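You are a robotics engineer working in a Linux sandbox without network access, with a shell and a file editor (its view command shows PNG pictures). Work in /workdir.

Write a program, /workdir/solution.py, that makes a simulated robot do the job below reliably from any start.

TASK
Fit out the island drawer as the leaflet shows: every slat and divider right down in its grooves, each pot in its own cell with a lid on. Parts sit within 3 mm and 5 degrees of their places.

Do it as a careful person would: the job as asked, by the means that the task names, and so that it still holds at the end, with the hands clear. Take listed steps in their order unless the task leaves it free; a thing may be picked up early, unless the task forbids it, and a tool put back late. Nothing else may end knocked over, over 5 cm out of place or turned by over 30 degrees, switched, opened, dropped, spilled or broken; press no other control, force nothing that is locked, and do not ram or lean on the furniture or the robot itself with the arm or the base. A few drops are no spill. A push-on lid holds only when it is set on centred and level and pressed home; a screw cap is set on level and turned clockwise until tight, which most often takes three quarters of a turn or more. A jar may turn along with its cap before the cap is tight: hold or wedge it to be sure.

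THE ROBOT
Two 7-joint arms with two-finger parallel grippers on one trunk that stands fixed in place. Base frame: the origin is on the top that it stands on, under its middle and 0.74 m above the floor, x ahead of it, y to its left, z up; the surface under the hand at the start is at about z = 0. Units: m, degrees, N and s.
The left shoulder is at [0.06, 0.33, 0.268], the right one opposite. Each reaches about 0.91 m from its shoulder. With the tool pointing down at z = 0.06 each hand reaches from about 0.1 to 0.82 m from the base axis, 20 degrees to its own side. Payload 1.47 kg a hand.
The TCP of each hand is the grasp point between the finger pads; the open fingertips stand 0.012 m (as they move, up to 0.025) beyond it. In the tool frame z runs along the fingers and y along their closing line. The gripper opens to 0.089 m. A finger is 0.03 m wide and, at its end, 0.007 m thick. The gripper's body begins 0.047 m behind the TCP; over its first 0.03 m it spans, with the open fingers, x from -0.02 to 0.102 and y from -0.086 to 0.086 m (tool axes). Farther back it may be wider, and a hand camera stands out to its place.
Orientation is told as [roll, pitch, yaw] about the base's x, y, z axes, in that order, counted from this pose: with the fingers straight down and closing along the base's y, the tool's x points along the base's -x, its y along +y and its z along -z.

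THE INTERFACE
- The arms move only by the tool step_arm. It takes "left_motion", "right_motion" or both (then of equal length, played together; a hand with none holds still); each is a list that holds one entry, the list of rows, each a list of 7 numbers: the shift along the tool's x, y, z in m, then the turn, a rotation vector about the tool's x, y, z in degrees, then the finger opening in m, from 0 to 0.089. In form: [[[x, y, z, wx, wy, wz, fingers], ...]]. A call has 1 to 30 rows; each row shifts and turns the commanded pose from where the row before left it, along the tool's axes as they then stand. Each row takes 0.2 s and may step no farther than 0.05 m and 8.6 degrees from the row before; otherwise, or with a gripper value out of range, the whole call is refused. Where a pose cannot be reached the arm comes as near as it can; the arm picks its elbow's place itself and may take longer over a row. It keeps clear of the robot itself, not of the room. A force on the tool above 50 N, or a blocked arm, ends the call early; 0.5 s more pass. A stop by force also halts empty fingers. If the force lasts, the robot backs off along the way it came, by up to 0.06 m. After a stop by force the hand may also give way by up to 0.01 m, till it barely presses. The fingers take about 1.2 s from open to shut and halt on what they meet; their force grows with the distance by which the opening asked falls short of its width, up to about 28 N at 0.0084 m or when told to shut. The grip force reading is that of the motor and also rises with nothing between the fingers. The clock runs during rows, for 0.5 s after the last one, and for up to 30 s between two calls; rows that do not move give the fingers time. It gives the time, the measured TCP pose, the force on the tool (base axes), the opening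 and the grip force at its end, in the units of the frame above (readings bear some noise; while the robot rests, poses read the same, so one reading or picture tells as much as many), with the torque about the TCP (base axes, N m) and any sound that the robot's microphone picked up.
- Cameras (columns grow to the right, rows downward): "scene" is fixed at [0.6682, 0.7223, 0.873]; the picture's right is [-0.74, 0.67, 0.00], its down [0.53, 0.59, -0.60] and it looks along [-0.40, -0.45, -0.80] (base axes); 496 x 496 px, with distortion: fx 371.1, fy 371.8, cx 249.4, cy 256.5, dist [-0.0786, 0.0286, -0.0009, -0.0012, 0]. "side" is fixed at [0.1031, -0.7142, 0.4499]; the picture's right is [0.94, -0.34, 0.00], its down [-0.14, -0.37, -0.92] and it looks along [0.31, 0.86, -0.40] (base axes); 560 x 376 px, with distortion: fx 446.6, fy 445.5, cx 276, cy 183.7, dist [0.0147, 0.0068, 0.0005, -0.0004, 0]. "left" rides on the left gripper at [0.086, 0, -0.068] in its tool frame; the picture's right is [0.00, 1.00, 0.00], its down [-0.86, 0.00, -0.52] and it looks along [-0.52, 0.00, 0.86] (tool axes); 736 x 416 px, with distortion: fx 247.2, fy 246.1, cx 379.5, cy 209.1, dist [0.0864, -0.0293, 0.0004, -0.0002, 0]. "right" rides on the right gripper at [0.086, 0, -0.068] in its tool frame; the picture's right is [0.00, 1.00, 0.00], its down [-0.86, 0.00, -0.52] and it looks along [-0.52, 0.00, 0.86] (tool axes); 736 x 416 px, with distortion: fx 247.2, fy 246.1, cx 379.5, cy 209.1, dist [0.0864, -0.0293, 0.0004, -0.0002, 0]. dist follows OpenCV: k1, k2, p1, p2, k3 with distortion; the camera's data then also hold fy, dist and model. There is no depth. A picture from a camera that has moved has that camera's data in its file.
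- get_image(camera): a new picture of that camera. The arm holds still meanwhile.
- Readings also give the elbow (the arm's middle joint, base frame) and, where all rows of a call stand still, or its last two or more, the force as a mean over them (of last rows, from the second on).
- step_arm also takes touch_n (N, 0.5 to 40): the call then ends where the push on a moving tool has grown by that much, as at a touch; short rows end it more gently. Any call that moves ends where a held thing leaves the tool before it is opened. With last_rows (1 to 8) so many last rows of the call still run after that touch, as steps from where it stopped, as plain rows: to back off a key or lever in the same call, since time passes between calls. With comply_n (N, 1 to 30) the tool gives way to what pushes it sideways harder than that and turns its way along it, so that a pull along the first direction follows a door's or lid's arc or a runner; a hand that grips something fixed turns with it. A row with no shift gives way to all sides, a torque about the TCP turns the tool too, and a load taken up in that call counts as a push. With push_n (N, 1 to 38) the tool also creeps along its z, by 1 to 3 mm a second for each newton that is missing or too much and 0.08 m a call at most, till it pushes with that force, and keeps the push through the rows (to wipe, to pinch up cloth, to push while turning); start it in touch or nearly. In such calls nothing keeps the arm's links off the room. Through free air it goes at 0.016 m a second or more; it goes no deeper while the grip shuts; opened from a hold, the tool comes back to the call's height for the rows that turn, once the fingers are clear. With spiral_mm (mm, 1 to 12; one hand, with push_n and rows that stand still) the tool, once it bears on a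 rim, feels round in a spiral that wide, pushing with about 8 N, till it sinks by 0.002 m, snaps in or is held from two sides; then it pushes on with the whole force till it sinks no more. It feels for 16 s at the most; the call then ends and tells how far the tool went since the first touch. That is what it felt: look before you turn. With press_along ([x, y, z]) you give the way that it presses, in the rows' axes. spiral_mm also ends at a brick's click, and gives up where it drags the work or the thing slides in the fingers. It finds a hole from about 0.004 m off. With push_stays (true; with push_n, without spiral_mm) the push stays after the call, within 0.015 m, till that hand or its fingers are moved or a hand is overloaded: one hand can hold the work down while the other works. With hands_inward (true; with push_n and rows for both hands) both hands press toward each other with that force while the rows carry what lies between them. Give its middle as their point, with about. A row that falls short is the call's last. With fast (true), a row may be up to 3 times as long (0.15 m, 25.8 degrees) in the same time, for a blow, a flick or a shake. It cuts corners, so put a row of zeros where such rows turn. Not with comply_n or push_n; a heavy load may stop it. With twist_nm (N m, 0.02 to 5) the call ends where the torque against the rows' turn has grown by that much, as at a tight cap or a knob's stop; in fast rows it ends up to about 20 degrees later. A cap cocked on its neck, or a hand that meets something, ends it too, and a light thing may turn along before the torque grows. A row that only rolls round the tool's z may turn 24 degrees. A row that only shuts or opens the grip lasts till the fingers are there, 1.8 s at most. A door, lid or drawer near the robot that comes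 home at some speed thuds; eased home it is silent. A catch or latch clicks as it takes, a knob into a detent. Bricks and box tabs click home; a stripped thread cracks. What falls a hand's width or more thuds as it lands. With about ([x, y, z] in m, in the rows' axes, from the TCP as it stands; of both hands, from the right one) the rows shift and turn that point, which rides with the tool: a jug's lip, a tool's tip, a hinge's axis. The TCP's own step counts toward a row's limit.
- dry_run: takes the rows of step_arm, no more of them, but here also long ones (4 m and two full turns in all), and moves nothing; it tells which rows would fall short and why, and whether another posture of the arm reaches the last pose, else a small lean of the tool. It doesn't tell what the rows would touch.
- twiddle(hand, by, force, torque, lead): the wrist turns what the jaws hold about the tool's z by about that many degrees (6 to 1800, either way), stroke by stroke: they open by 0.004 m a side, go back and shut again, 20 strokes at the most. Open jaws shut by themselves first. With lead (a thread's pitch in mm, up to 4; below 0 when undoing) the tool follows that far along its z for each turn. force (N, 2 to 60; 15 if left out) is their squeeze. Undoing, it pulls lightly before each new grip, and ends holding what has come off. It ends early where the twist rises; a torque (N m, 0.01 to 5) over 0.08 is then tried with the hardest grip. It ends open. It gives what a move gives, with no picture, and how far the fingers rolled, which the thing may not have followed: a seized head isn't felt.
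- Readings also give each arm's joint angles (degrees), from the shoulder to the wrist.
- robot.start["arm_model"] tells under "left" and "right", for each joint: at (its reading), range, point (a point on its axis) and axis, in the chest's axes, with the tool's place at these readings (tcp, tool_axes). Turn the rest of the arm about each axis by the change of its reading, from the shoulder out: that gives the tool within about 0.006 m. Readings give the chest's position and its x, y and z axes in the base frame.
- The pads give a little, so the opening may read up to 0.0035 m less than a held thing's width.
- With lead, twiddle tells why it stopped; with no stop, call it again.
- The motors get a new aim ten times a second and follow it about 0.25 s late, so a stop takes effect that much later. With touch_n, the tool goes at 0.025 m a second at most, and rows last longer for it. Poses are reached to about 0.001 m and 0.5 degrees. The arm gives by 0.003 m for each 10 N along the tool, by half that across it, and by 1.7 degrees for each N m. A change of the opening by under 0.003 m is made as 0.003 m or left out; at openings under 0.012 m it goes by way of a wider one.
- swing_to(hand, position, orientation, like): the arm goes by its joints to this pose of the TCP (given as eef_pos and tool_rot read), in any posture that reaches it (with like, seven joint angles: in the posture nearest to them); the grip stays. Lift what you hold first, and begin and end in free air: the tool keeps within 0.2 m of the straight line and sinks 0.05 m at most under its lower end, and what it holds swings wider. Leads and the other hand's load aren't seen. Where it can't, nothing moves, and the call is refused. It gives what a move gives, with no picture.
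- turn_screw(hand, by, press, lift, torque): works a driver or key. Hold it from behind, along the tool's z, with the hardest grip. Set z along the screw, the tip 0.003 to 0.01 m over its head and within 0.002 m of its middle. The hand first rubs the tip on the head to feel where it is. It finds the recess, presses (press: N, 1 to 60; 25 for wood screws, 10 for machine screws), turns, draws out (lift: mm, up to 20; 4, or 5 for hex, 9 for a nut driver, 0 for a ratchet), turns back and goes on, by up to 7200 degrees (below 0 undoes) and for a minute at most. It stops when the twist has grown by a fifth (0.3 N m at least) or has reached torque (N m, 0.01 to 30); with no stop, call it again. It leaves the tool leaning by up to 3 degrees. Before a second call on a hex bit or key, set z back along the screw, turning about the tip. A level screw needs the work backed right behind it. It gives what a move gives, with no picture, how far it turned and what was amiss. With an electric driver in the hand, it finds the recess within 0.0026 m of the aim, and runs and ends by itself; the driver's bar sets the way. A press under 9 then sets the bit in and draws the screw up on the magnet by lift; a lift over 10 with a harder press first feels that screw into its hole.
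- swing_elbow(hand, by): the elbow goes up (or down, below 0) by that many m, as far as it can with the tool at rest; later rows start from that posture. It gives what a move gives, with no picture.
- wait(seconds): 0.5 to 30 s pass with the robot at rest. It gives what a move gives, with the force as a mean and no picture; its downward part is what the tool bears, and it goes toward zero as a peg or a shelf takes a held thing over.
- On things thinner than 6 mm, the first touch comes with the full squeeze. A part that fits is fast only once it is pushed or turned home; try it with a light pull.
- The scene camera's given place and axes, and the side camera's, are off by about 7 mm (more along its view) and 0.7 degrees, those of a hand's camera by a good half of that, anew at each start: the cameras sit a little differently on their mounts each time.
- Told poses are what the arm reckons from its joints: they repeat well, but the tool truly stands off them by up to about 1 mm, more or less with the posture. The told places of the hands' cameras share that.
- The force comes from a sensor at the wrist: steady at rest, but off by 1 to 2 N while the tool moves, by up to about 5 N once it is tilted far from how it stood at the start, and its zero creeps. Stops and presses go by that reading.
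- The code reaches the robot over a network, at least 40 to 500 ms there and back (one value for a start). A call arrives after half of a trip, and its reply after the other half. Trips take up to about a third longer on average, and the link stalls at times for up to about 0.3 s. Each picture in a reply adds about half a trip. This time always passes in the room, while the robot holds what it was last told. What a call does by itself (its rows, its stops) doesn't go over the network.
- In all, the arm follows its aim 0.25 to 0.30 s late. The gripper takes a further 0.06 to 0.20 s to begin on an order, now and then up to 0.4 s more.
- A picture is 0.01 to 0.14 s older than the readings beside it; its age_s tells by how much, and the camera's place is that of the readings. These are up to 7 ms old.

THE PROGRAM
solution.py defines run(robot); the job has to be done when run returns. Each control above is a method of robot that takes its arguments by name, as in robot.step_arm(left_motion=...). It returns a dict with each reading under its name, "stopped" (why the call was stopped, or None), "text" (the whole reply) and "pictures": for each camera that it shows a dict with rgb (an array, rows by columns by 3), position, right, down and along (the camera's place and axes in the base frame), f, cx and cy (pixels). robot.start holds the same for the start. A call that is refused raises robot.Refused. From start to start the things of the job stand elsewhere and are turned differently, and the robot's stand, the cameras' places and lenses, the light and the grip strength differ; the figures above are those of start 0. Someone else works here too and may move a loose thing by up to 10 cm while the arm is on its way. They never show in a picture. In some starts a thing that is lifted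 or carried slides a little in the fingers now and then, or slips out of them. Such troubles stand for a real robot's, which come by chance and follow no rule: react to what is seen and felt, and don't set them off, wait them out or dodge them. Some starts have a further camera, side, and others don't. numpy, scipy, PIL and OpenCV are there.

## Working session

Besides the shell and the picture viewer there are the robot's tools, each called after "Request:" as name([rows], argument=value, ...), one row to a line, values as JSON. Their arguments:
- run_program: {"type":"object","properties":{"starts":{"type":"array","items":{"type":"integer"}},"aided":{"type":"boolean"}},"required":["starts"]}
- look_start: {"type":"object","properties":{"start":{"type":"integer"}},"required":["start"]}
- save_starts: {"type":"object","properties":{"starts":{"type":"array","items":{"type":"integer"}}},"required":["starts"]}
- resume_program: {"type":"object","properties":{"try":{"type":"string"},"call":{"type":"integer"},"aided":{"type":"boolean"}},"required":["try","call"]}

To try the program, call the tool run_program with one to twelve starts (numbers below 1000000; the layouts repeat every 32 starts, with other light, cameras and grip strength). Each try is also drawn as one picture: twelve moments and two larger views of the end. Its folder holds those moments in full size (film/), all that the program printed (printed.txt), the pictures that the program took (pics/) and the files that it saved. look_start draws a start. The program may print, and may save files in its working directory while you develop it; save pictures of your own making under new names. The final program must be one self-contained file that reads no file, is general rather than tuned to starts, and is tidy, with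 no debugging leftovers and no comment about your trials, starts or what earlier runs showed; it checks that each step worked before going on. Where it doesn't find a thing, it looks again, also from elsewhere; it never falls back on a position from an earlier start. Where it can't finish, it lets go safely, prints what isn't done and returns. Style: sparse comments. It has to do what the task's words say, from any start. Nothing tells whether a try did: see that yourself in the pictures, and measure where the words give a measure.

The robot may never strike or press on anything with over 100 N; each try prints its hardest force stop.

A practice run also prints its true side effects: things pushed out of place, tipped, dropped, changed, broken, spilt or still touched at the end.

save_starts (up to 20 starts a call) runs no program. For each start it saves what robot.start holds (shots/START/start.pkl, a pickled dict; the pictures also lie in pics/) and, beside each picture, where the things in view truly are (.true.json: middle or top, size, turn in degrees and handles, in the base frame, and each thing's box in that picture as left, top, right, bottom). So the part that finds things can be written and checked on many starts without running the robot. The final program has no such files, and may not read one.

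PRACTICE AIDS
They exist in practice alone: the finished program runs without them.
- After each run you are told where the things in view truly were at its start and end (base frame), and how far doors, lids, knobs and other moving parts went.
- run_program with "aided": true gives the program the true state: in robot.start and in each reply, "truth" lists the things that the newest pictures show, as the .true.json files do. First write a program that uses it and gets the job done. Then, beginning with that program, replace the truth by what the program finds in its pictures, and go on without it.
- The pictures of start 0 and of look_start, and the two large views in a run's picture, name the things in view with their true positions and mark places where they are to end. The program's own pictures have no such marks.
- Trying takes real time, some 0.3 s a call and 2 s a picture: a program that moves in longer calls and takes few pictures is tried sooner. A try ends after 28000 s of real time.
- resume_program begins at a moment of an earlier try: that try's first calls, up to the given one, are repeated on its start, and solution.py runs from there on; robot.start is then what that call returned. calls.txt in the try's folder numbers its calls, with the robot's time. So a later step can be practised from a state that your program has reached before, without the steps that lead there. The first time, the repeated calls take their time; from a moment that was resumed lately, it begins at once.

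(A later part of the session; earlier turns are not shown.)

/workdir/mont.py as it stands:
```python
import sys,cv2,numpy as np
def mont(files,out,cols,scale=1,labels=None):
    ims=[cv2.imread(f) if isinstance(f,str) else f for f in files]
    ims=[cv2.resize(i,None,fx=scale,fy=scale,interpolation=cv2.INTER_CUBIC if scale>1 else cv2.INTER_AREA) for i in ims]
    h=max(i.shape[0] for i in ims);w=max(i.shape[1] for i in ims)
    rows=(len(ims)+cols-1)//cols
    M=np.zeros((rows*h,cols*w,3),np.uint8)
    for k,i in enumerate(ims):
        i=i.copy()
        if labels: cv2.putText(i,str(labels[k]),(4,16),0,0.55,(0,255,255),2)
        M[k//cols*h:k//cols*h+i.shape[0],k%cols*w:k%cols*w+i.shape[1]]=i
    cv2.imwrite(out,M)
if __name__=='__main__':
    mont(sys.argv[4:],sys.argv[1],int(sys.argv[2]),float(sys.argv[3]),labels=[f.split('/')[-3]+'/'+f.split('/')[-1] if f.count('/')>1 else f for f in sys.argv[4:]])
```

View /workdir/tmp/m.png

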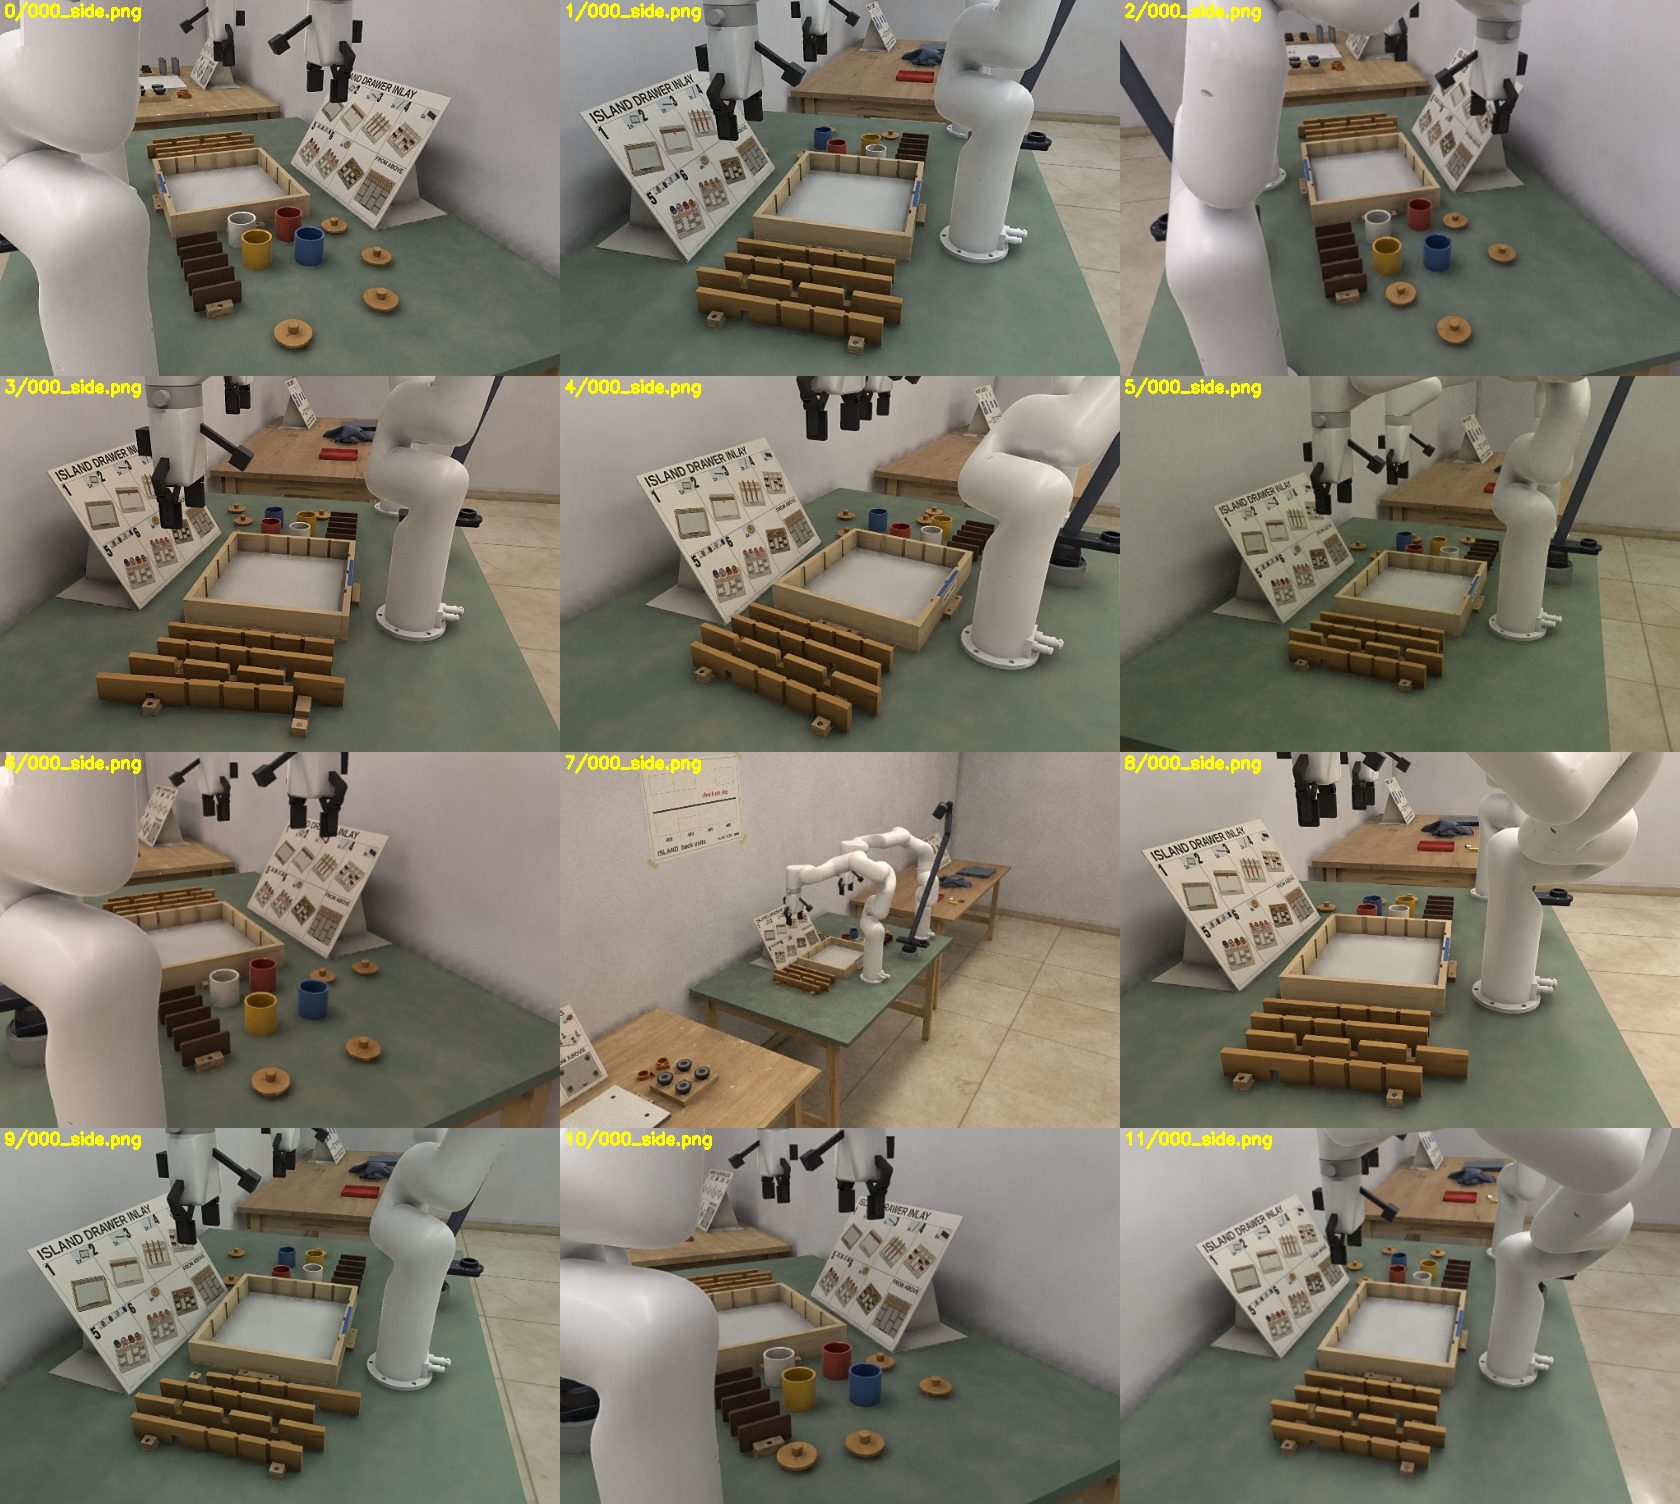

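```bash
cd /workdir && cat > base.py <<'E'
import numpy as np, cv2, pickle
from scipy.spatial.transform import Rotation as Rot
R0=np.diag([-1.,1.,-1.])
def rot(roll=0,pitch=0,yaw=0): return Rot.from_euler('xyz',[roll,pitch,yaw],degrees=True).as_matrix()@R0
class Arm:
    def __init__(s,robot,side):
        s.r=robot;s.side=side;s.read(robot.start);s.p=s.pm.copy();s.R=s.Rm.copy();s.g=0.089
    def read(s,o):
        s.o=o;s.pm=np.array(o[s.side+'_eef_pos']);s.Rm=rot(*o[s.side+'_tool_rot']);s.F=np.array(o[s.side+'_ft_force']);s.gap=o[s.side+'_finger_gap']
    def rows(s,p,R,g,step=0.04,ang=8):
        rv=Rot.from_matrix(s.R.T@R).as_rotvec(degrees=True)
        n=int(max(1,np.ceil(np.linalg.norm(p-s.p)/step),np.ceil(np.linalg.norm(rv)/ang)))
        out=[];Rc=s.R.copy()
        for i in range(n):
            out.append([*map(float,Rc.T@(p-s.p)/n),*map(float,rv/n),float(g)]);Rc=Rc@Rot.from_rotvec(rv/n,degrees=True).as_matrix()
        s.p=np.array(p,float);s.R=R;s.g=g
        return out
    def go(s,p=None,R=None,g=None,step=0.04,hold=0,**k):
        rows=s.rows(s.p if p is None else np.array(p,float),s.R if R is None else R,s.g if g is None else g,step)
        rows+=[[0,0,0,0,0,0,s.g]]*hold
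        for i in range(0,len(rows),30):
            o=s.r.step_arm(**{s.side+'_motion':[rows[i:i+30]]},**k);s.read(o)
            if o['stopped']: print('STOP',o['stopped']);break
        print(s.side,np.round(s.p,4),'err',np.round((s.pm-s.p)*1e3,1),o[s.side+'_tool_rot'],o[s.side+'_joint angles'],s.F,o['clock'],list(o['pictures']))
        return o
    def cam_at(s,c,R):
        return s.go(np.array(c)-R@np.array([0.086,0,-0.068]),R)
    def snap(s):
        o=s.r.get_image(camera=s.side)
        return o
E
cat base.py > solution.py; cat >> solution.py <<'E'
def run(robot):
    L=Arm(robot,'left');Rr=Arm(robot,'right')
    o=Rr.go([0.4,-0.2,0.3],rot()); print(o['text'])
    L.go([0.4,0.3,0.32],rot())
    for y in (0.28,0.18,0.08):
        L.cam_at([0.40,y,0.30],rot(0,0,0)); o=L.snap()
    print(o.keys(),o['text'])
    for y in (0.08,0.18,0.28):
        L.cam_at([0.41,y,0.22],rot(0,-20,0)); o=L.snap()
    for c in ([0.33,0.25,0.3],[0.33,0.25,0.22],[0.33,0.55,0.22],[0.33,0.55,0.3]):
        L.cam_at(c,rot(0,31,0)); L.snap()
    for c in ([0.35,-0.1,0.35],[0.21,-0.07,0.2],[0.35,-0.05,0.2],[0.35,-0.22,0.17]):
        Rr.cam_at(c,rot(0,31,0)); Rr.snap()
    print(robot.start['truth'])
    print([a for a in dir(robot) if not a.startswith('_')])
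E
```

```text
(no output)
```

Request:
run_program(starts=[0], aided=true)

```text
start 0: the program ran to its end; ended at 34 s after 30 calls; force stops 0; side effects: none; picture: runs/003_start0/film.png
truly, at the start (base frame, m): cross slat middle [0.332, 0.577, 0.025], turned 0.0 degrees; grooved slat middle [0.33, 0.485, 0.025], turned 0.0 degrees; grooved slat middle [0.33, 0.531, 0.025], turned -180.0 degrees; grooved slat middle [0.33, 0.623, 0.025], turned 0.0 degrees; walnut divider middle [0.21, 0.015, 0.024], turned 0.0 degrees; walnut divider middle [0.21, -0.027, 0.024], turned 0.0 degrees; walnut divider middle [0.21, -0.069, 0.024], turned 0.0 degrees; walnut divider middle [0.21, -0.111, 0.024], turned 0.0 degrees; walnut divider middle [0.21, -0.153, 0.024], turned 0.0 degrees; blue spice pot middle [0.399, -0.071, 0.027], turned -95.0 degrees; oak pot lid middle [0.295, -0.253, 0.013], turned -116.0 degrees; white spice pot middle [0.301, 0.028, 0.027], turned -81.0 degrees; oak pot lid middle [0.454, -0.228, 0.013], turned 95.0 degrees; red spice pot middle [0.395, 0.021, 0.027], turned -71.0 degrees; oak pot lid middle [0.493, 0.014, 0.013], turned -94.0 degrees; yellow spice pot middle [0.306, -0.05, 0.027], turned -87.0 degrees
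truly, at the end (base frame, m): cross slat middle [0.332, 0.577, 0.025], turned 0.0 degrees; grooved slat middle [0.33, 0.485, 0.025], turned 0.0 degrees; grooved slat middle [0.33, 0.531, 0.025], turned -180.0 degrees; grooved slat middle [0.33, 0.623, 0.025], turned 0.0 degrees; walnut divider middle [0.21, 0.015, 0.024], turned 0.0 degrees; walnut divider middle [0.21, -0.027, 0.024], turned 0.0 degrees; walnut divider middle [0.21, -0.069, 0.024], turned 0.0 degrees; walnut divider middle [0.21, -0.111, 0.024], turned 0.0 degrees; walnut divider middle [0.21, -0.153, 0.024], turned 0.0 degrees; blue spice pot middle [0.399, -0.071, 0.027], turned -95.0 degrees; oak pot lid middle [0.295, -0.253, 0.013], turned -116.0 degrees; white spice pot middle [0.301, 0.028, 0.027], turned -81.0 degrees; oak pot lid middle [0.454, -0.228, 0.013], turned 95.0 degrees; red spice pot middle [0.395, 0.021, 0.027], turned -71.0 degrees; oak pot lid middle [0.493, 0.014, 0.013], turned -94.0 degrees; yellow spice pot middle [0.306, -0.05, 0.027], turned -87.0 degrees
3.8, 74.8, -154.0] [0.5 0.2 0.4] 31.4 []
right [ 0.3887 -0.22    0.0674] err [ 0.4 -0.4  0.5] [0.2, 31.0, 0.1] [16.2, 15.5, -2.5, 125.7, 8.4, 69.3, -171.5] [0.3 0.1 0.2] 33.6 []
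[{'name': 'cross slat', 'centre': [0.332, 0.577, 0.025], 'size': [0.323, 0.012, 0.042], 'yaw': 0.0, 'tilt': 0, 'foot_top_z': [0.004, 0.046]}, {'name': 'grooved slat', 'centre': [0.33, 0.485, 0.025], 'size': [0.277, 0.012, 0.042], 'yaw': 0.0, 'tilt': 0, 'foot_top_z': [0.004, 0.046]}, {'name': 'grooved slat', 'centre': [0.33, 0.531, 0.025], 'size': [0.277, 0.012, 0.042], 'yaw': -180.0, 'tilt': 0, 'foot_top_z': [0.004, 0.046]}, {'name': 'grooved slat', 'centre': [0.33, 0.623, 0.025], 'size': [0.277, 0.012, 0.042], 'yaw': 0.0, 'tilt': 0, 'foot_top_z': [0.004, 0.046]}, {'name': 'walnut divider', 'centre': [0.21, 0.015, 0.024], 'size': [0.075, 0.006, 0.04], 'yaw': 0.0, 'tilt': 0, 'foot_top_z': [0.004, 0.044]}, {'name': 'walnut divider', 'centre': [0.21, -0.027, 0.024], 'size': [0.075, 0.006, 0.04], 'yaw': 0.0, 'tilt': 0, 'foot_top_z': [0.004, 0.044]}, {'name': 'walnut divider', 'centre': [0.21, -0.069, 0.024], 'size': [0.075, 0.006, 0.04], 'yaw': 0.0, 'tilt': 0, 'foot_top_z': [0.004, 0.044]}, {'name': 'walnut divider', 'centre': [0.21, -0.111, 0.024], 'size': [0.075, 0.006, 0.04], 'yaw': 0.0, 'tilt': 0, 'foot_top_z': [0.004, 0.044]}, {'name': 'walnut divider', 'centre': [0.21, -0.153, 0.024], 'size': [0.075, 0.006, 0.04], 'yaw': 0.0, 'tilt': 0, 'foot_top_z': [0.004, 0.044]}, {'name': 'blue spice pot', 'centre': [0.399, -0.071, 0.027], 'size': [0.054, 0.054, 0.054], 'yaw': -95.0, 'tilt': 0, 'foot_top_z': [0.0, 0.054]}, {'name': 'oak pot lid', 'centre': [0.295, -0.253, 0.013], 'size': [0.054, 0.054, 0.026], 'yaw': -116.0, 'tilt': 0, 'foot_top_z': [0.0, 0.026]}, {'name': 'white spice pot', 'centre': [0.301, 0.028, 0.027], 'size': [0.054, 0.054, 0.054], 'yaw': -81.0, 'tilt': 0, 'foot_top_z': [0.0, 0.054]}, {'name': 'oak pot lid', 'centre': [0.454, -0.228, 0.013], 'size': [0.054, 0.054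, 0.026], 'yaw': 95.0, 'tilt': 0, 'foot_top_z': [0.0, 0.026]}, {'name': 'red spice pot', 'centre': [0.395, 0.021, 0.027], 'size': [0.054, 0.054, 0.054], 'yaw': -71.0, 'tilt': 0, 'foot_top_z': [0.0, 0.054]}, {'name': 'oak pot lid', 'centre': [0.493, 0.014, 0.013], 'size': [0.054, 0.054, 0.026], 'yaw': -94.0, 'tilt': 0, 'foot_top_z': [0.0, 0.026]}, {'name': 'yellow spice pot', 'centre': [0.306, -0.05, 0.027], 'size': [0.054, 0.054, 0.054], 'yaw': -87.0, 'tilt': 0, 'foot_top_z': [0.0, 0.054]}]
['Refused', 'start']
```

```bash
cd /workdir && ls runs/003_start0 runs/003_start0/*/; head -c 5000 runs/003_start0/printed.txt; cat runs/003_start0/calls.txt | head
```

```text
runs/003_start0:
calls.txt
film
film.png
pics
printed.txt
solution.py

runs/003_start0/film/:
00_0s.png
01_6s.png
02_6s.png
03_11s.png
04_11s.png
05_19s.png
06_19s.png
07_25s.png
08_25s.png
09_31s.png
10_31s.png
11_34s.png

runs/003_start0/pics/:
000_left.json
000_left.png
000_right.json
000_right.png
000_scene.json
000_scene.png
000_side.json
000_side.png
005_left.json
005_left.png
007_left.json
007_left.png
009_left.json
009_left.png
012_left.json
012_left.png
014_left.json
014_left.png
016_left.json
016_left.png
019_left.json
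019_left.png
021_left.json
021_left.png
023_left.json
023_left.png
026_left.json
026_left.png
028_right.json
028_right.png
030_right.json
030_right.png
033_right.json
033_right.png
035_right.json
035_right.png
right [ 0.4 -0.2  0.3] err [-0.1 -0.6 -0.3] [0.1, 0.0, 0.0] [19.7, -22.5, 0.9, 127.2, 0.4, 75.2, -159.5] [-0.1 -0.1 -0.5] 2.1 []
clock: 2.1
left_eef_pos: [0.3841, 0.4681, 0.2936]
left_tool_rot: [-0.1, 0.0, 0.1]
left_ft_force: [0.0, 0.1, -0.1]
left_ft_torque: [0.0, 0.0, 0.0]
left_finger_gap: 0.0889
left_finger_force: 0.1
left_joint angles: [-36.4, -25.1, 11.0, 129.9, 4.8, 74.9, 152.4]
left_elbow: [0.0032, 0.2759, 0.555]
right_eef_pos: [0.3999, -0.2006, 0.2997]
right_tool_rot: [0.1, 0.0, 0.0]
right_ft_force: [-0.1, -0.1, -0.5]
right_ft_torque: [0.0, -0.02, -0.01]
right_finger_gap: 0.0889
right_finger_force: 0.1
right_joint angles: [19.7, -22.5, 0.9, 127.2, 0.4, 75.2, -159.5]
right_elbow: [-0.0001, -0.3511, 0.559]
right joints allow a turn about the tool's z of: [360.0, -20.0]
chest position: [-0.0001, -0.0002, 0.268]
chest axes: [[1.0, -0.0001, 0.0], [0.0001, 1.0, 0.0], [0.0, 0.0, 1.0]]
left [0.4  0.3  0.32] err [-0.2 -0.4 -0.1] [0.1, 0.1, 0.1] [-28.7, -30.6, 26.0, 127.0, 12.9, 81.3, 172.1] [-0.2  0.1 -0.3] 3.9 []
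left [0.486 0.28  0.232] err [ 0.5 -0.8 -0.4] [-0.1, 0.2, 0.0] [-54.8, -14.5, 57.4, 124.1, 13.6, 64.6, 175.8] [-0.2  0.   0. ] 5.5 []
left [0.486 0.18  0.232] err [-0.3  0.2 -0.1] [0.1, 0.1, 0.1] [-70.3, -29.5, 78.4, 118.5, 30.6, 70.9, 175.5] [-0.1  0.  -0.1] 7.3 []
left [0.486 0.08  0.232] err [-0.1 -0.4 -0.1] [0.1, 0.0, 0.1] [-76.9, -49.7, 82.8, 107.1, 49.4, 84.3, 175.6] [-0.2 -0.1 -0.1] 9.2 []
dict_keys(['stopped', 'text', 'taken', 'truth', 'pictures']) taken
left [0.5141 0.08   0.1855] err [-0.1  0.1 -0. ] [-0.1, -19.8, 0.1] [-66.8, -58.4, 83.8, 123.2, 63.5, 58.4, 170.2] [-0.1 -0.7 -0.4] 11.0 []
left [0.5141 0.18   0.1855] err [-0.2  0.3 -0.4] [-0.1, -20.0, 0.1] [-68.2, -54.6, 78.5, 132.9, 64.5, 55.4, 156.5] [-0.5 -0.8 -0.1] 12.8 []
left [0.5141 0.28   0.1855] err [ 0.6 -0.7  0.1] [0.0, -20.0, 0.1] [-74.7, -49.5, 74.5, 137.7, 64.0, 53.2, 142.9] [-0.4 -0.6 -0.4] 15.4 []
left [0.3687 0.25   0.1974] err [ 0.5 -0.6  0.4] [0.0, 31.0, -0.2] [-85.8, -41.6, 81.5, 120.4, 31.7, 101.7, 157.9] [ 0.7  1.1 -0.1] 18.9 []
left [0.3687 0.25   0.1174] err [-0.2  0.3 -0.5] [0.0, 31.2, -0.1] [-91.4, -44.7, 92.8, 126.3, 38.1, 91.6, 155.8] [0.3 1.4 0. ] 20.5 []
left [0.3687 0.55   0.1174] err [ 0.7  0.2 -0.5] [-0.2, 31.0, -0.2] [-138.4, -46.5, 100.7, 118.6, 24.9, 79.7, 125.3] [0.6 1.4 0. ] 23.3 []
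left [0.3687 0.55   0.1974] err [0.1 0.3 0.8] [0.1, 30.8, -0.1] [-133.1, -41.8, 91.0, 113.6, 18.5, 89.1, 125.6] [0.4 1.4 0.1] 24.9 []
right [ 0.3887 -0.1     0.2474] err [-0.3  0.7  0.2] [0.0, 31.1, 0.1] [23.3, 8.9, 3.6, 102.8, 13.0, 96.4, -154.9] [ 0.5 -0.1  0.2] 27.0 []
right [ 0.2487 -0.07    0.0974] err [ 0.   0.1 -0.1] [0.0, 31.1, 0.1] [30.0, 2.5, 11.1, 138.1, 21.4, 65.5, -152.3] [0.3 0.3 0.4] 29.4 []
right [ 0.3887 -0.05    0.0974] err [ 0.7  0.1 -1. ] [0.0, 31.2, 0.1] [25.2, 23.4, 7.6, 109.1, 13.8, 74.8, -154.0] [0.5 0.2 0.4] 31.4 []
right [ 0.3887 -0.22    0.0674] err [ 0.4 -0.4  0.5] [0.2, 31.0, 0.1] [16.2, 15.5, -2.5, 125.7, 8.4, 69.3, -171.5] [0.3 0.1 0.2] 33.6 []
[{'name': 'cross slat', 'centre': [0.332, 0.577, 0.025], 'size': [0.323, 0.012, 0.042], 'yaw': 0.0, 'tilt': 0, 'foot_top_z': [0.004, 0.046]}, {'name': 'grooved slat', 'centre': [0.33, 0.485, 0.025], 'size': [0.277, 0.012, 0.042], 'yaw': 0.0, 'tilt': 0, 'foot_top_z': [0.004, 0.046]}, {'name': 'grooved slat', 'centre': [0.33, 0.531, 0.025], 'size': [0.277, 0.012, 0.042], 'yaw': -180.0, 'tilt': 0, 'foot_top_z': [0.004, 0.046]}, {'name': 'grooved slat', 'centre': [0.33, 0.623, 0.025], 'size': [0.277, 0.012, 0.042], 'yaw': 0.0, 'tilt': 0, 'foot_top_z': [0.004, 0.046]}, {'name': 'walnut divider', 'centre': [0.21, 0.015, 0.024], 'size': [0.075, 0.006, 0.04], 'yaw': 0.0, 'tilt': 0, 'foot_top_z': [0.004, 0.044]}, {'name': 'walnut divider', 'centre': [0.21, -0.027, 0.024], 'size': [0.075, 0.006, 0.04], 'yaw': 0.0, 'tilt': 0, 'foot_top_z': [0.004, 0.044]}, {'name': 'walnut divider', 'centre': [0.21, -0.069, 0.024], 'size': [0.075, 0.006, 0.04], 'yaw': 0.0, 'tilt': 0, 'foot_top_z': [0.004, 0.044]}, {'name': 'walnut divider', 'centre': [0.21, -0.111, 0.024], 'size': [0.075, 0.006, 0.04], 'yaw': 0.0, 'tilt': 0, 'foot_top_z':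 [0.004, 0.044]}, {'name': 'walnut divider', 'centre': [0.21, -0.153, 0.024], 'size': [0.075, 0.006, 0.04], 'yaw': 0.0, 'tilt': 0, 'foot_top_z': [0.004, 0.044]}, {'name': 'blue spice pot', 'centre': [0.399, -0.071, 0.027], 'size': [0.054, 0.054, 0.054], 'yaw': -95.0, 'tilt': 0, 'foot_top_z': [0.0, 0.054]}, {'name': 'oak pot lid', 'centre': [0.295, -0.253, 0.013], 'size': [0.054, 0.054, 0.026], 'yaw': -116.0, 'tilt': 0, 'foot_top_z': [0.0, 0.026]}, {'name': 'white spice pot', 'centre': [0.301, 0.028, 0.027], 'size': [0.054, 0.054, 0.054], 'yaw': -81.0, 'tilt': 0, 'foot_top_z': [0.0, 0.054]}, {'name': 'oak pot lid', 'centre': [0.454, -0.228, 0.013], 'size': [0.054, 0.054, 0.026], 'yaw': 95.0, 'tilt': 0, 'foot_top_z': [0.0, 0.026]}, {'name': 'red spice pot', 'centre': [0.395, 0.021, 0.027], 'size': [0.054, 0.054, 0.054], 'yaw': -71.0, 'tilt': 0, 'foo1 2.1 s step_arm
2 3.9 s step_arm
3 5.5 s step_arm
4 5.8 s get_image
5 7.3 s step_arm
6 7.6 s get_image
7 9.2 s step_arm
8 9.4 s get_image
9 11.0 s step_arm
10 11.2 s get_image
```

View /workdir/runs/003_start0/film.png

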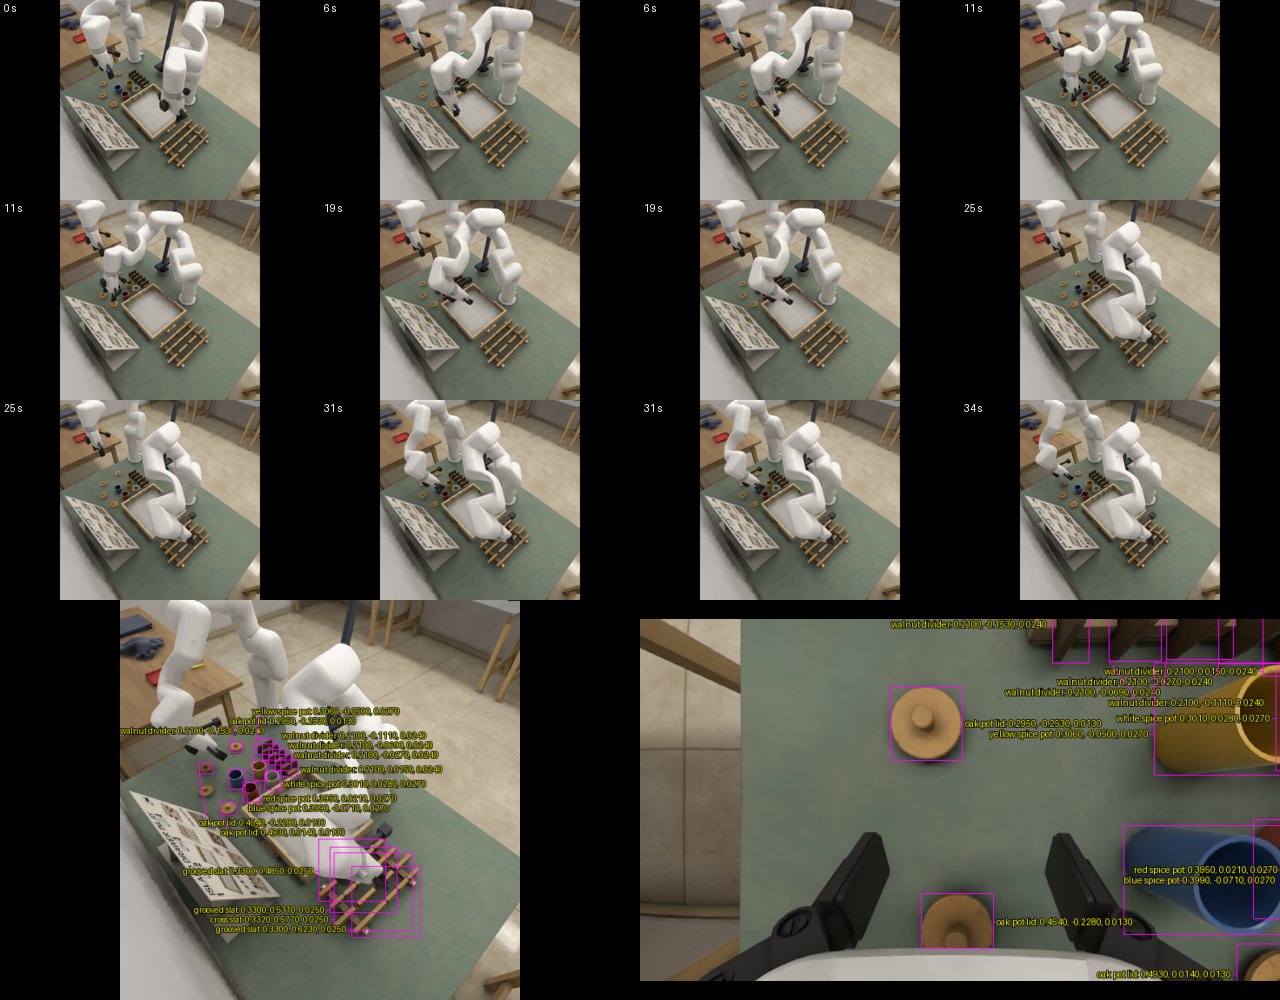

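```bash
cd /workdir && python3 -c "
from mont import *
d='runs/003_start0/pics/'
mont([cv2.imread(d+f'{k:03d}_left.png')[::-1,::-1] for k in (5,7,9,12,14,16)],'tmp/m.png',2,1.3)
mont([cv2.imread(d+f'{k:03d}_left.png') for k in (19,21,23,26)]+[cv2.imread(d+f'{k:03d}_right.png') for k in (28,30)],'tmp/m2.png',2,1.3)
"
```

```text
(no output)
```

View /workdir/tmp/m.png

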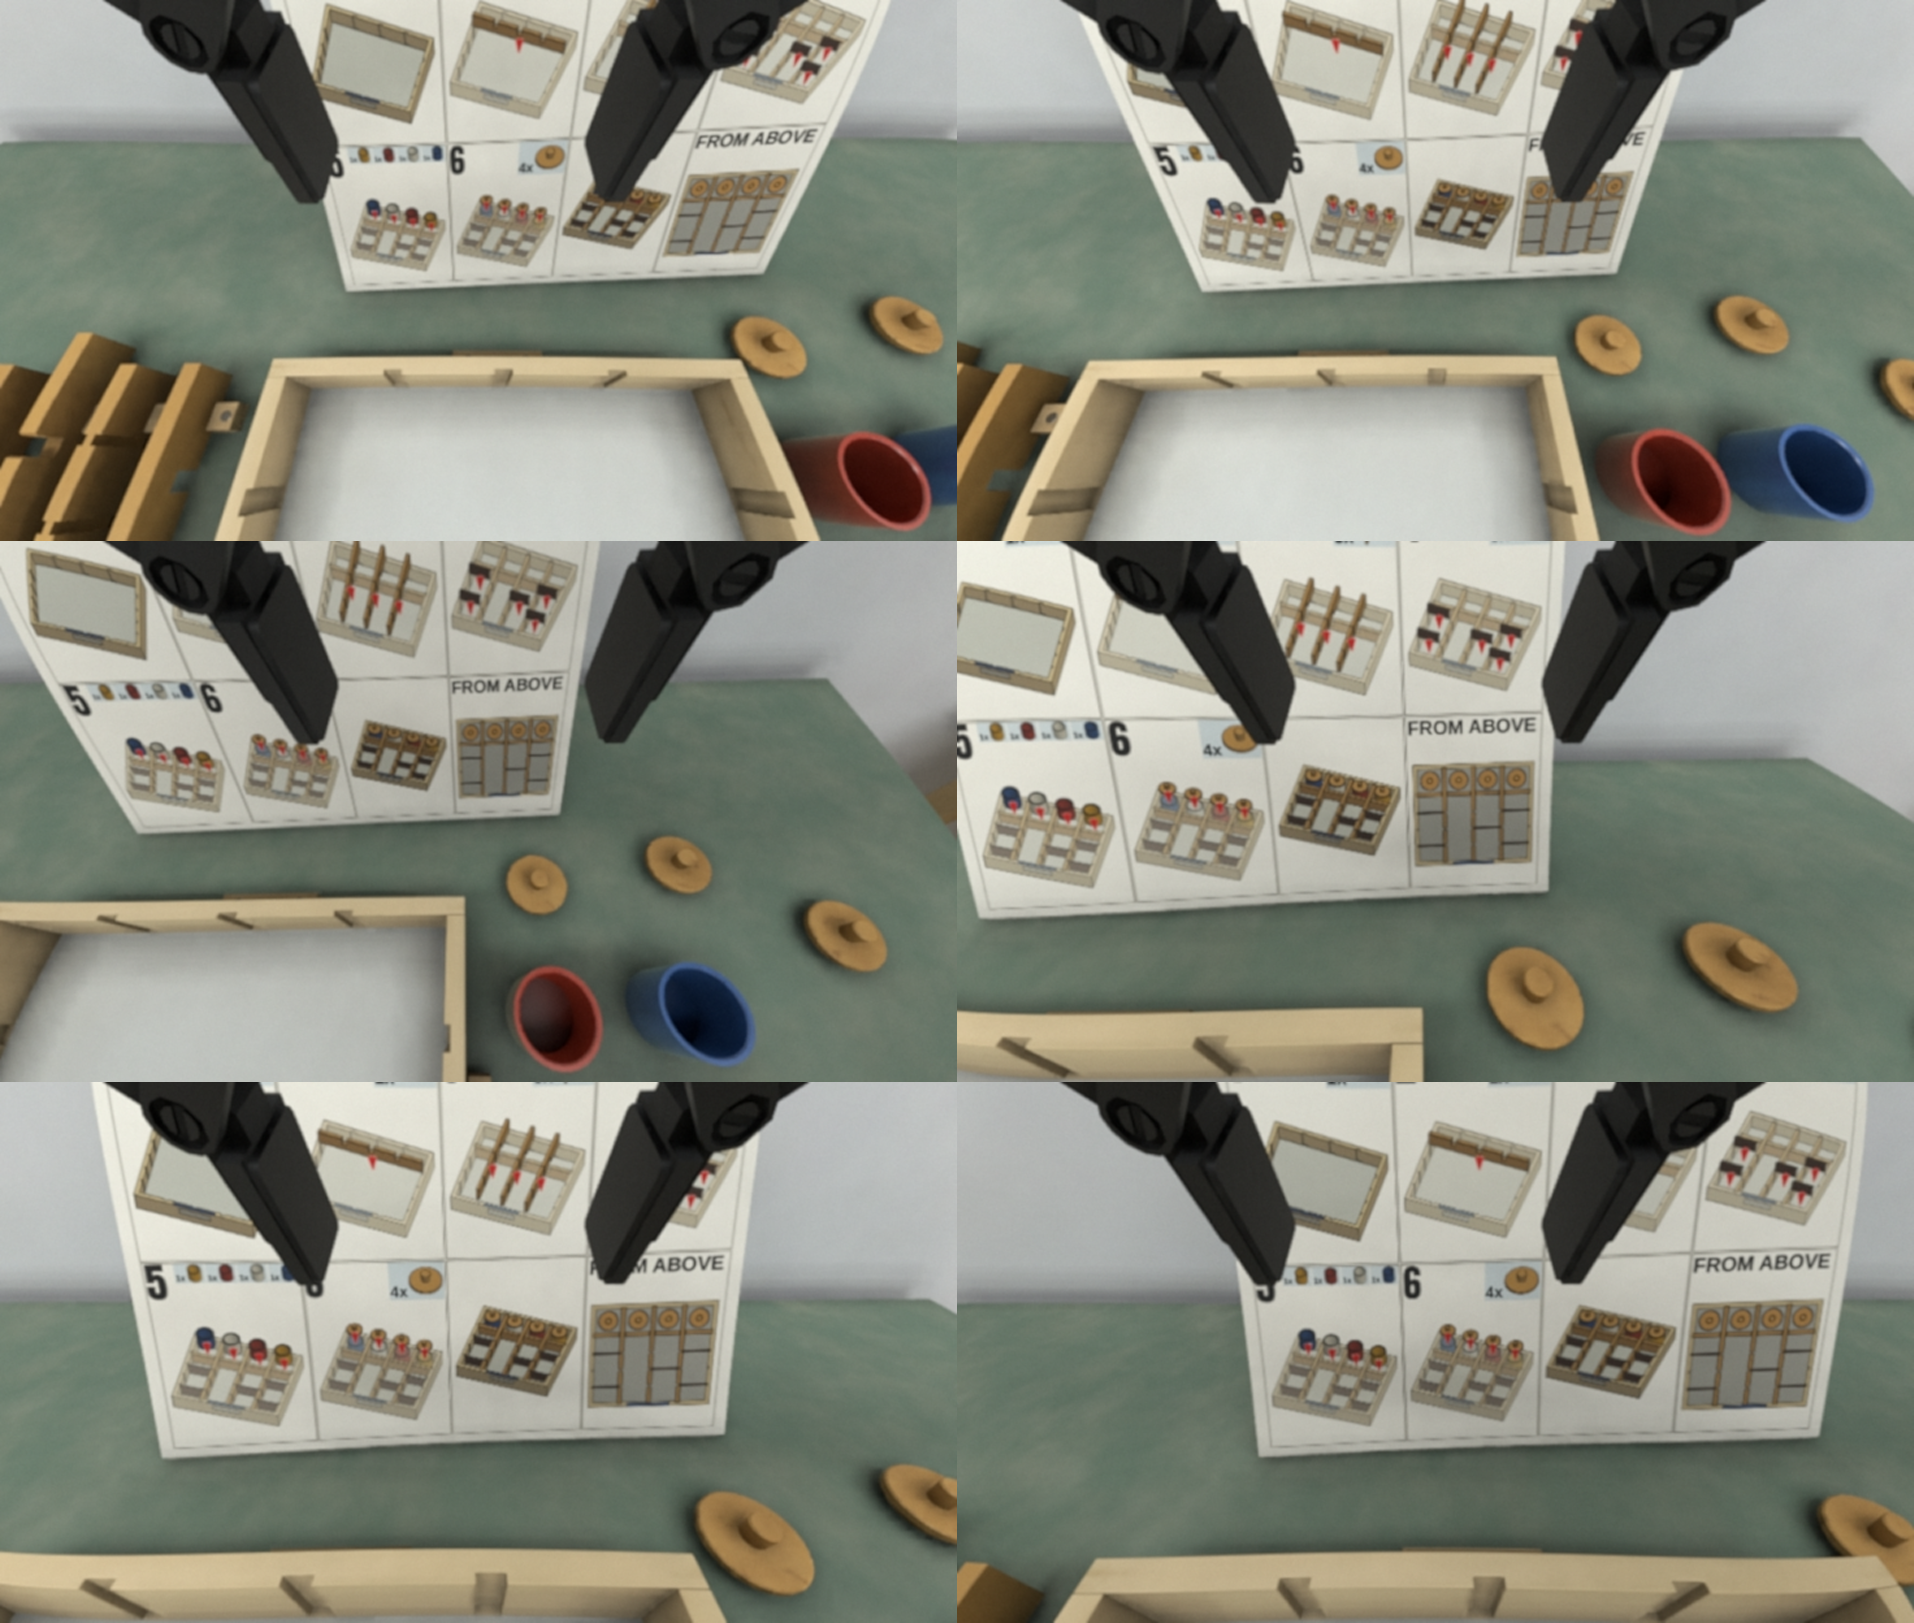

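View /workdir/tmp/m2.png

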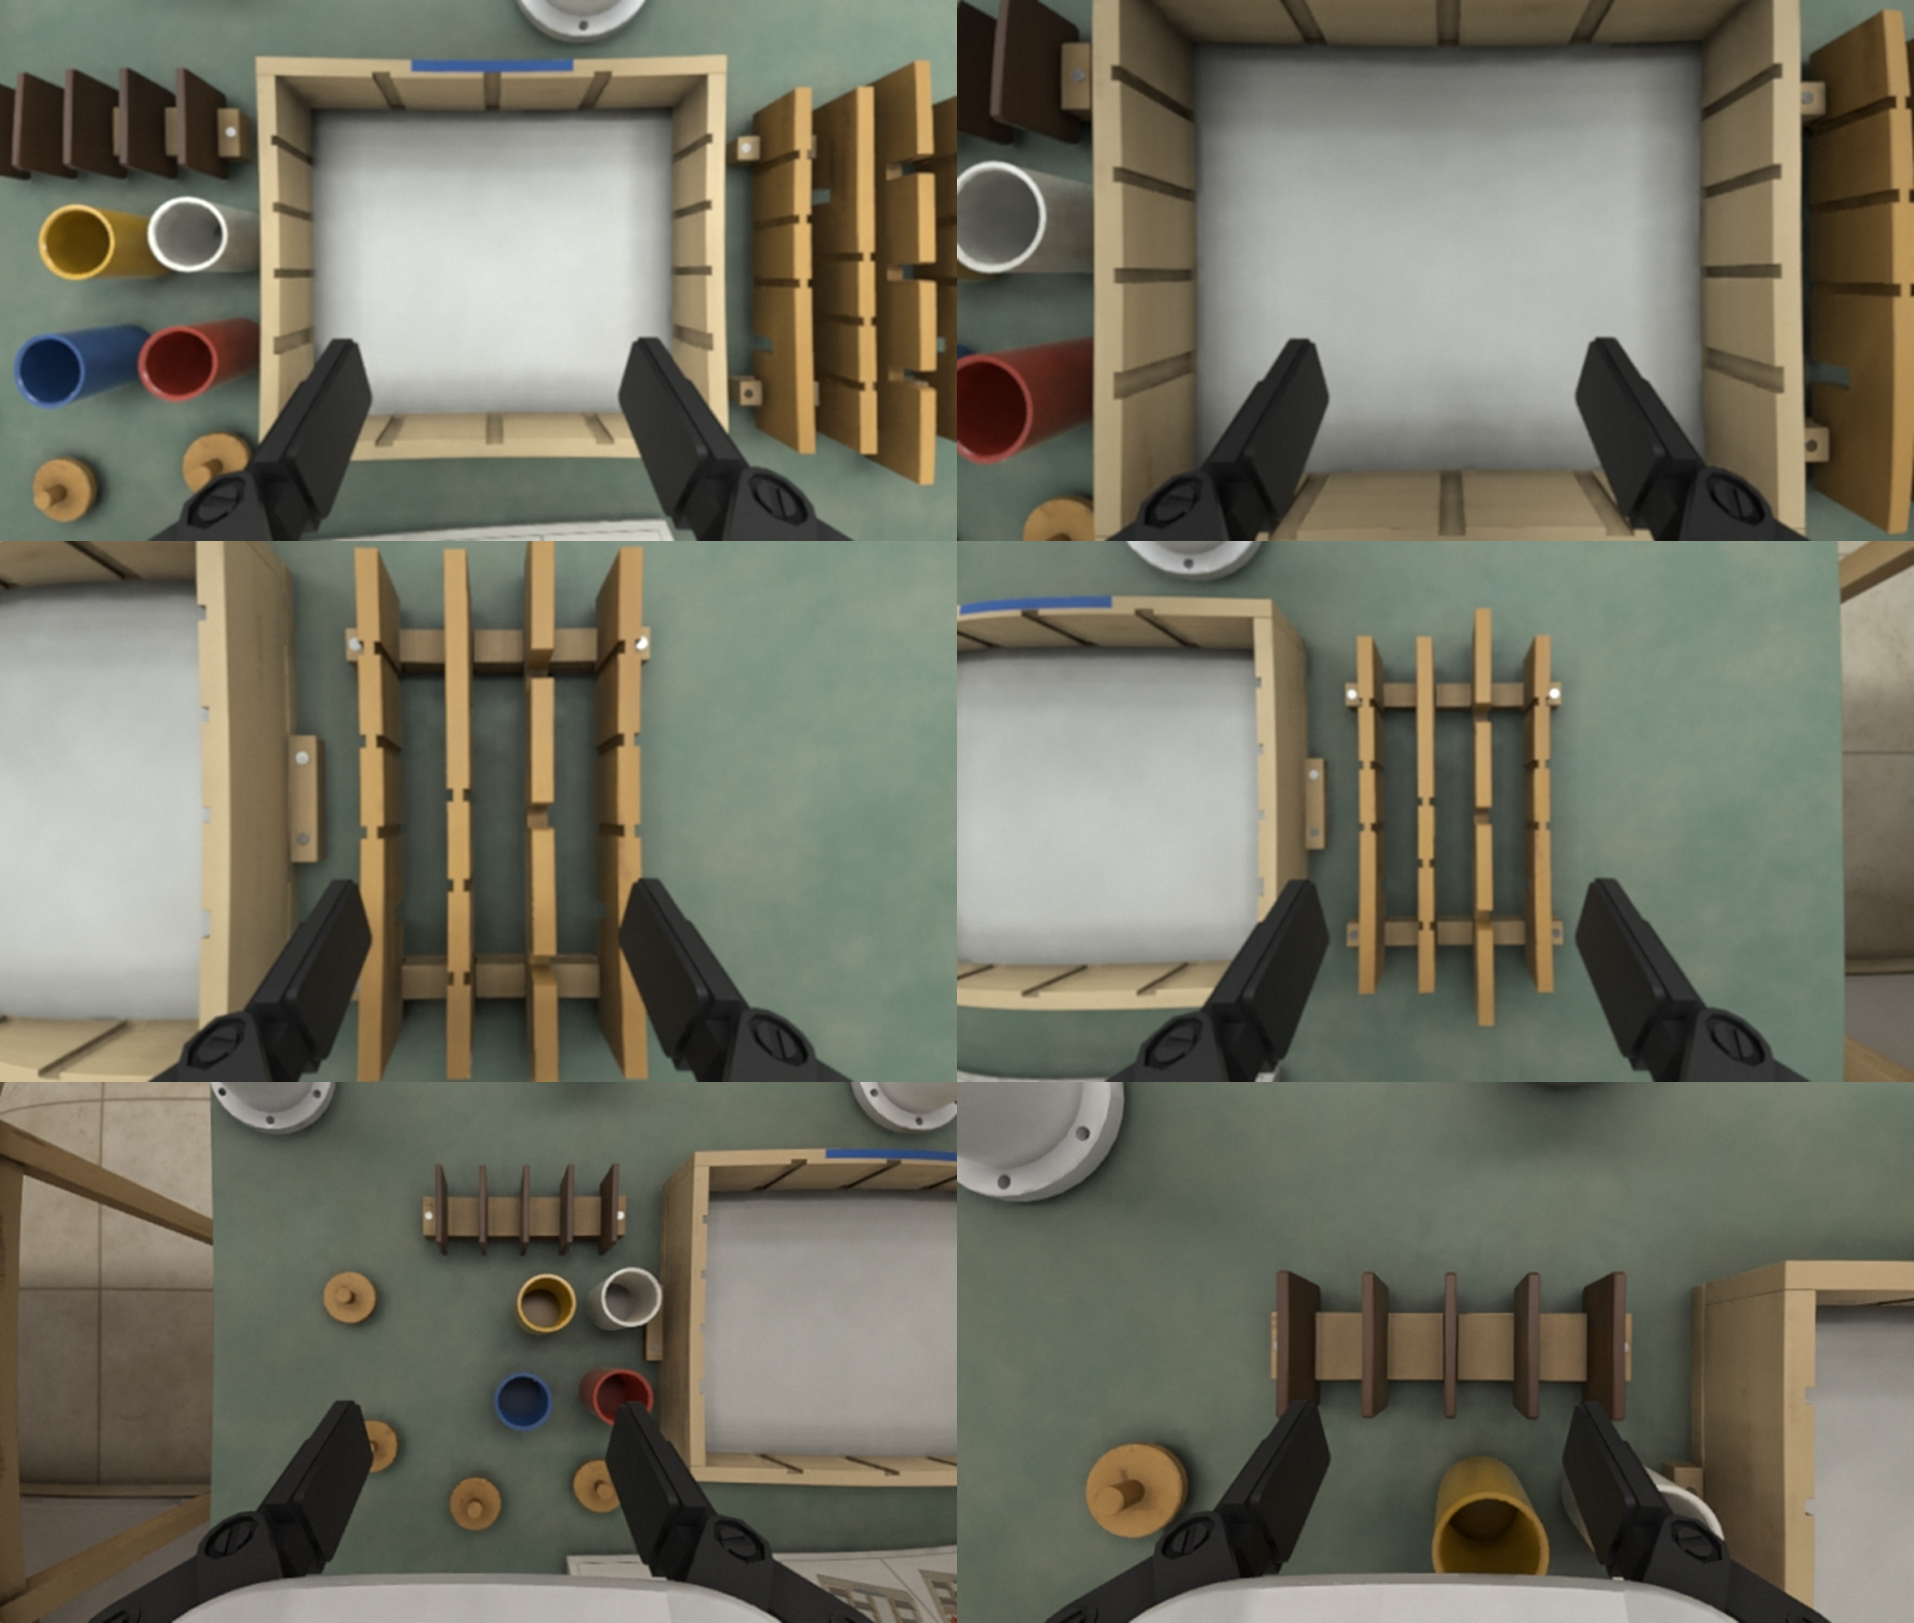

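```bash
cd /workdir && cat > geo.py <<'E'
import numpy as np, cv2, json, pickle
def load(path):
    c=json.load(open(path+'.json'));c['rgb']=cv2.imread(path+'.png')[:,:,::-1].copy();return c
def proj(c,P):
    R=np.array([c['right'],c['down'],c['along']]);q=(P-np.array(c['position']))@R.T
    x=q[...,0]/q[...,2];y=q[...,1]/q[...,2];k1,k2,p1,p2,k3=c['dist'];r2=np.minimum(x*x+y*y,3.5)
    d=1+k1*r2+k2*r2*r2
    return np.stack([c['f']*(x*d+2*p1*x*y+p2*(r2+2*x*x))+c['cx'],c['fy']*(y*d+p1*(r2+2*y*y)+2*p2*x*y)+c['cy']],-1)
def plane(c,o,u,v,nu,nv):
    P=np.array(o)+np.arange(nu)[None,:,None]*np.array(u)+np.arange(nv)[:,None,None]*np.array(v)
    m=proj(c,P).astype(np.float32)
    return cv2.remap(c['rgb'],m[...,0],m[...,1],cv2.INTER_CUBIC)
E
python3 -c "
from geo import *;from mont import *
ims=[]
for s in range(32):
    c=load(f'shots/{s}/pics/000_right')
    dx=0.05 if s in (13,14,22,25,29) else 0
    ims.append(plane(c,[0.68+dx,0.40,0.15],[0,-0.001,0],[-0.0006,0,-0.0008],450,220)[:,:,::-1])
    if s<8: print(c['f'],c['fy'],c['cx'],c['cy'],c['dist'],c['rgb'].shape, load(f'shots/{s}/pics/000_left')['f'])
mont(ims,'tmp/m.png',4,1,labels=list(range(32)))
"
```

```text
247.2 246.1 379.5 209.1 [0.0864, -0.0293, 0.0004, -0.0002, 0] (416, 736, 3) 247.2
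247.2 246.1 379.5 209.1 [0.0864, -0.0293, 0.0004, -0.0002, 0] (416, 736, 3) 247.2
247.2 246.1 379.5 209.1 [0.0864, -0.0293, 0.0004, -0.0002, 0] (416, 736, 3) 247.2
247.2 246.1 379.5 209.1 [0.0864, -0.0293, 0.0004, -0.0002, 0] (416, 736, 3) 247.2
247.2 246.1 379.5 209.1 [0.0864, -0.0293, 0.0004, -0.0002, 0] (416, 736, 3) 247.2
247.2 246.1 379.5 209.1 [0.0864, -0.0293, 0.0004, -0.0002, 0] (416, 736, 3) 247.2
247.2 246.1 379.5 209.1 [0.0864, -0.0293, 0.0004, -0.0002, 0] (416, 736, 3) 247.2
247.2 246.1 379.5 209.1 [0.0864, -0.0293, 0.0004, -0.0002, 0] (416, 736, 3) 247.2
```

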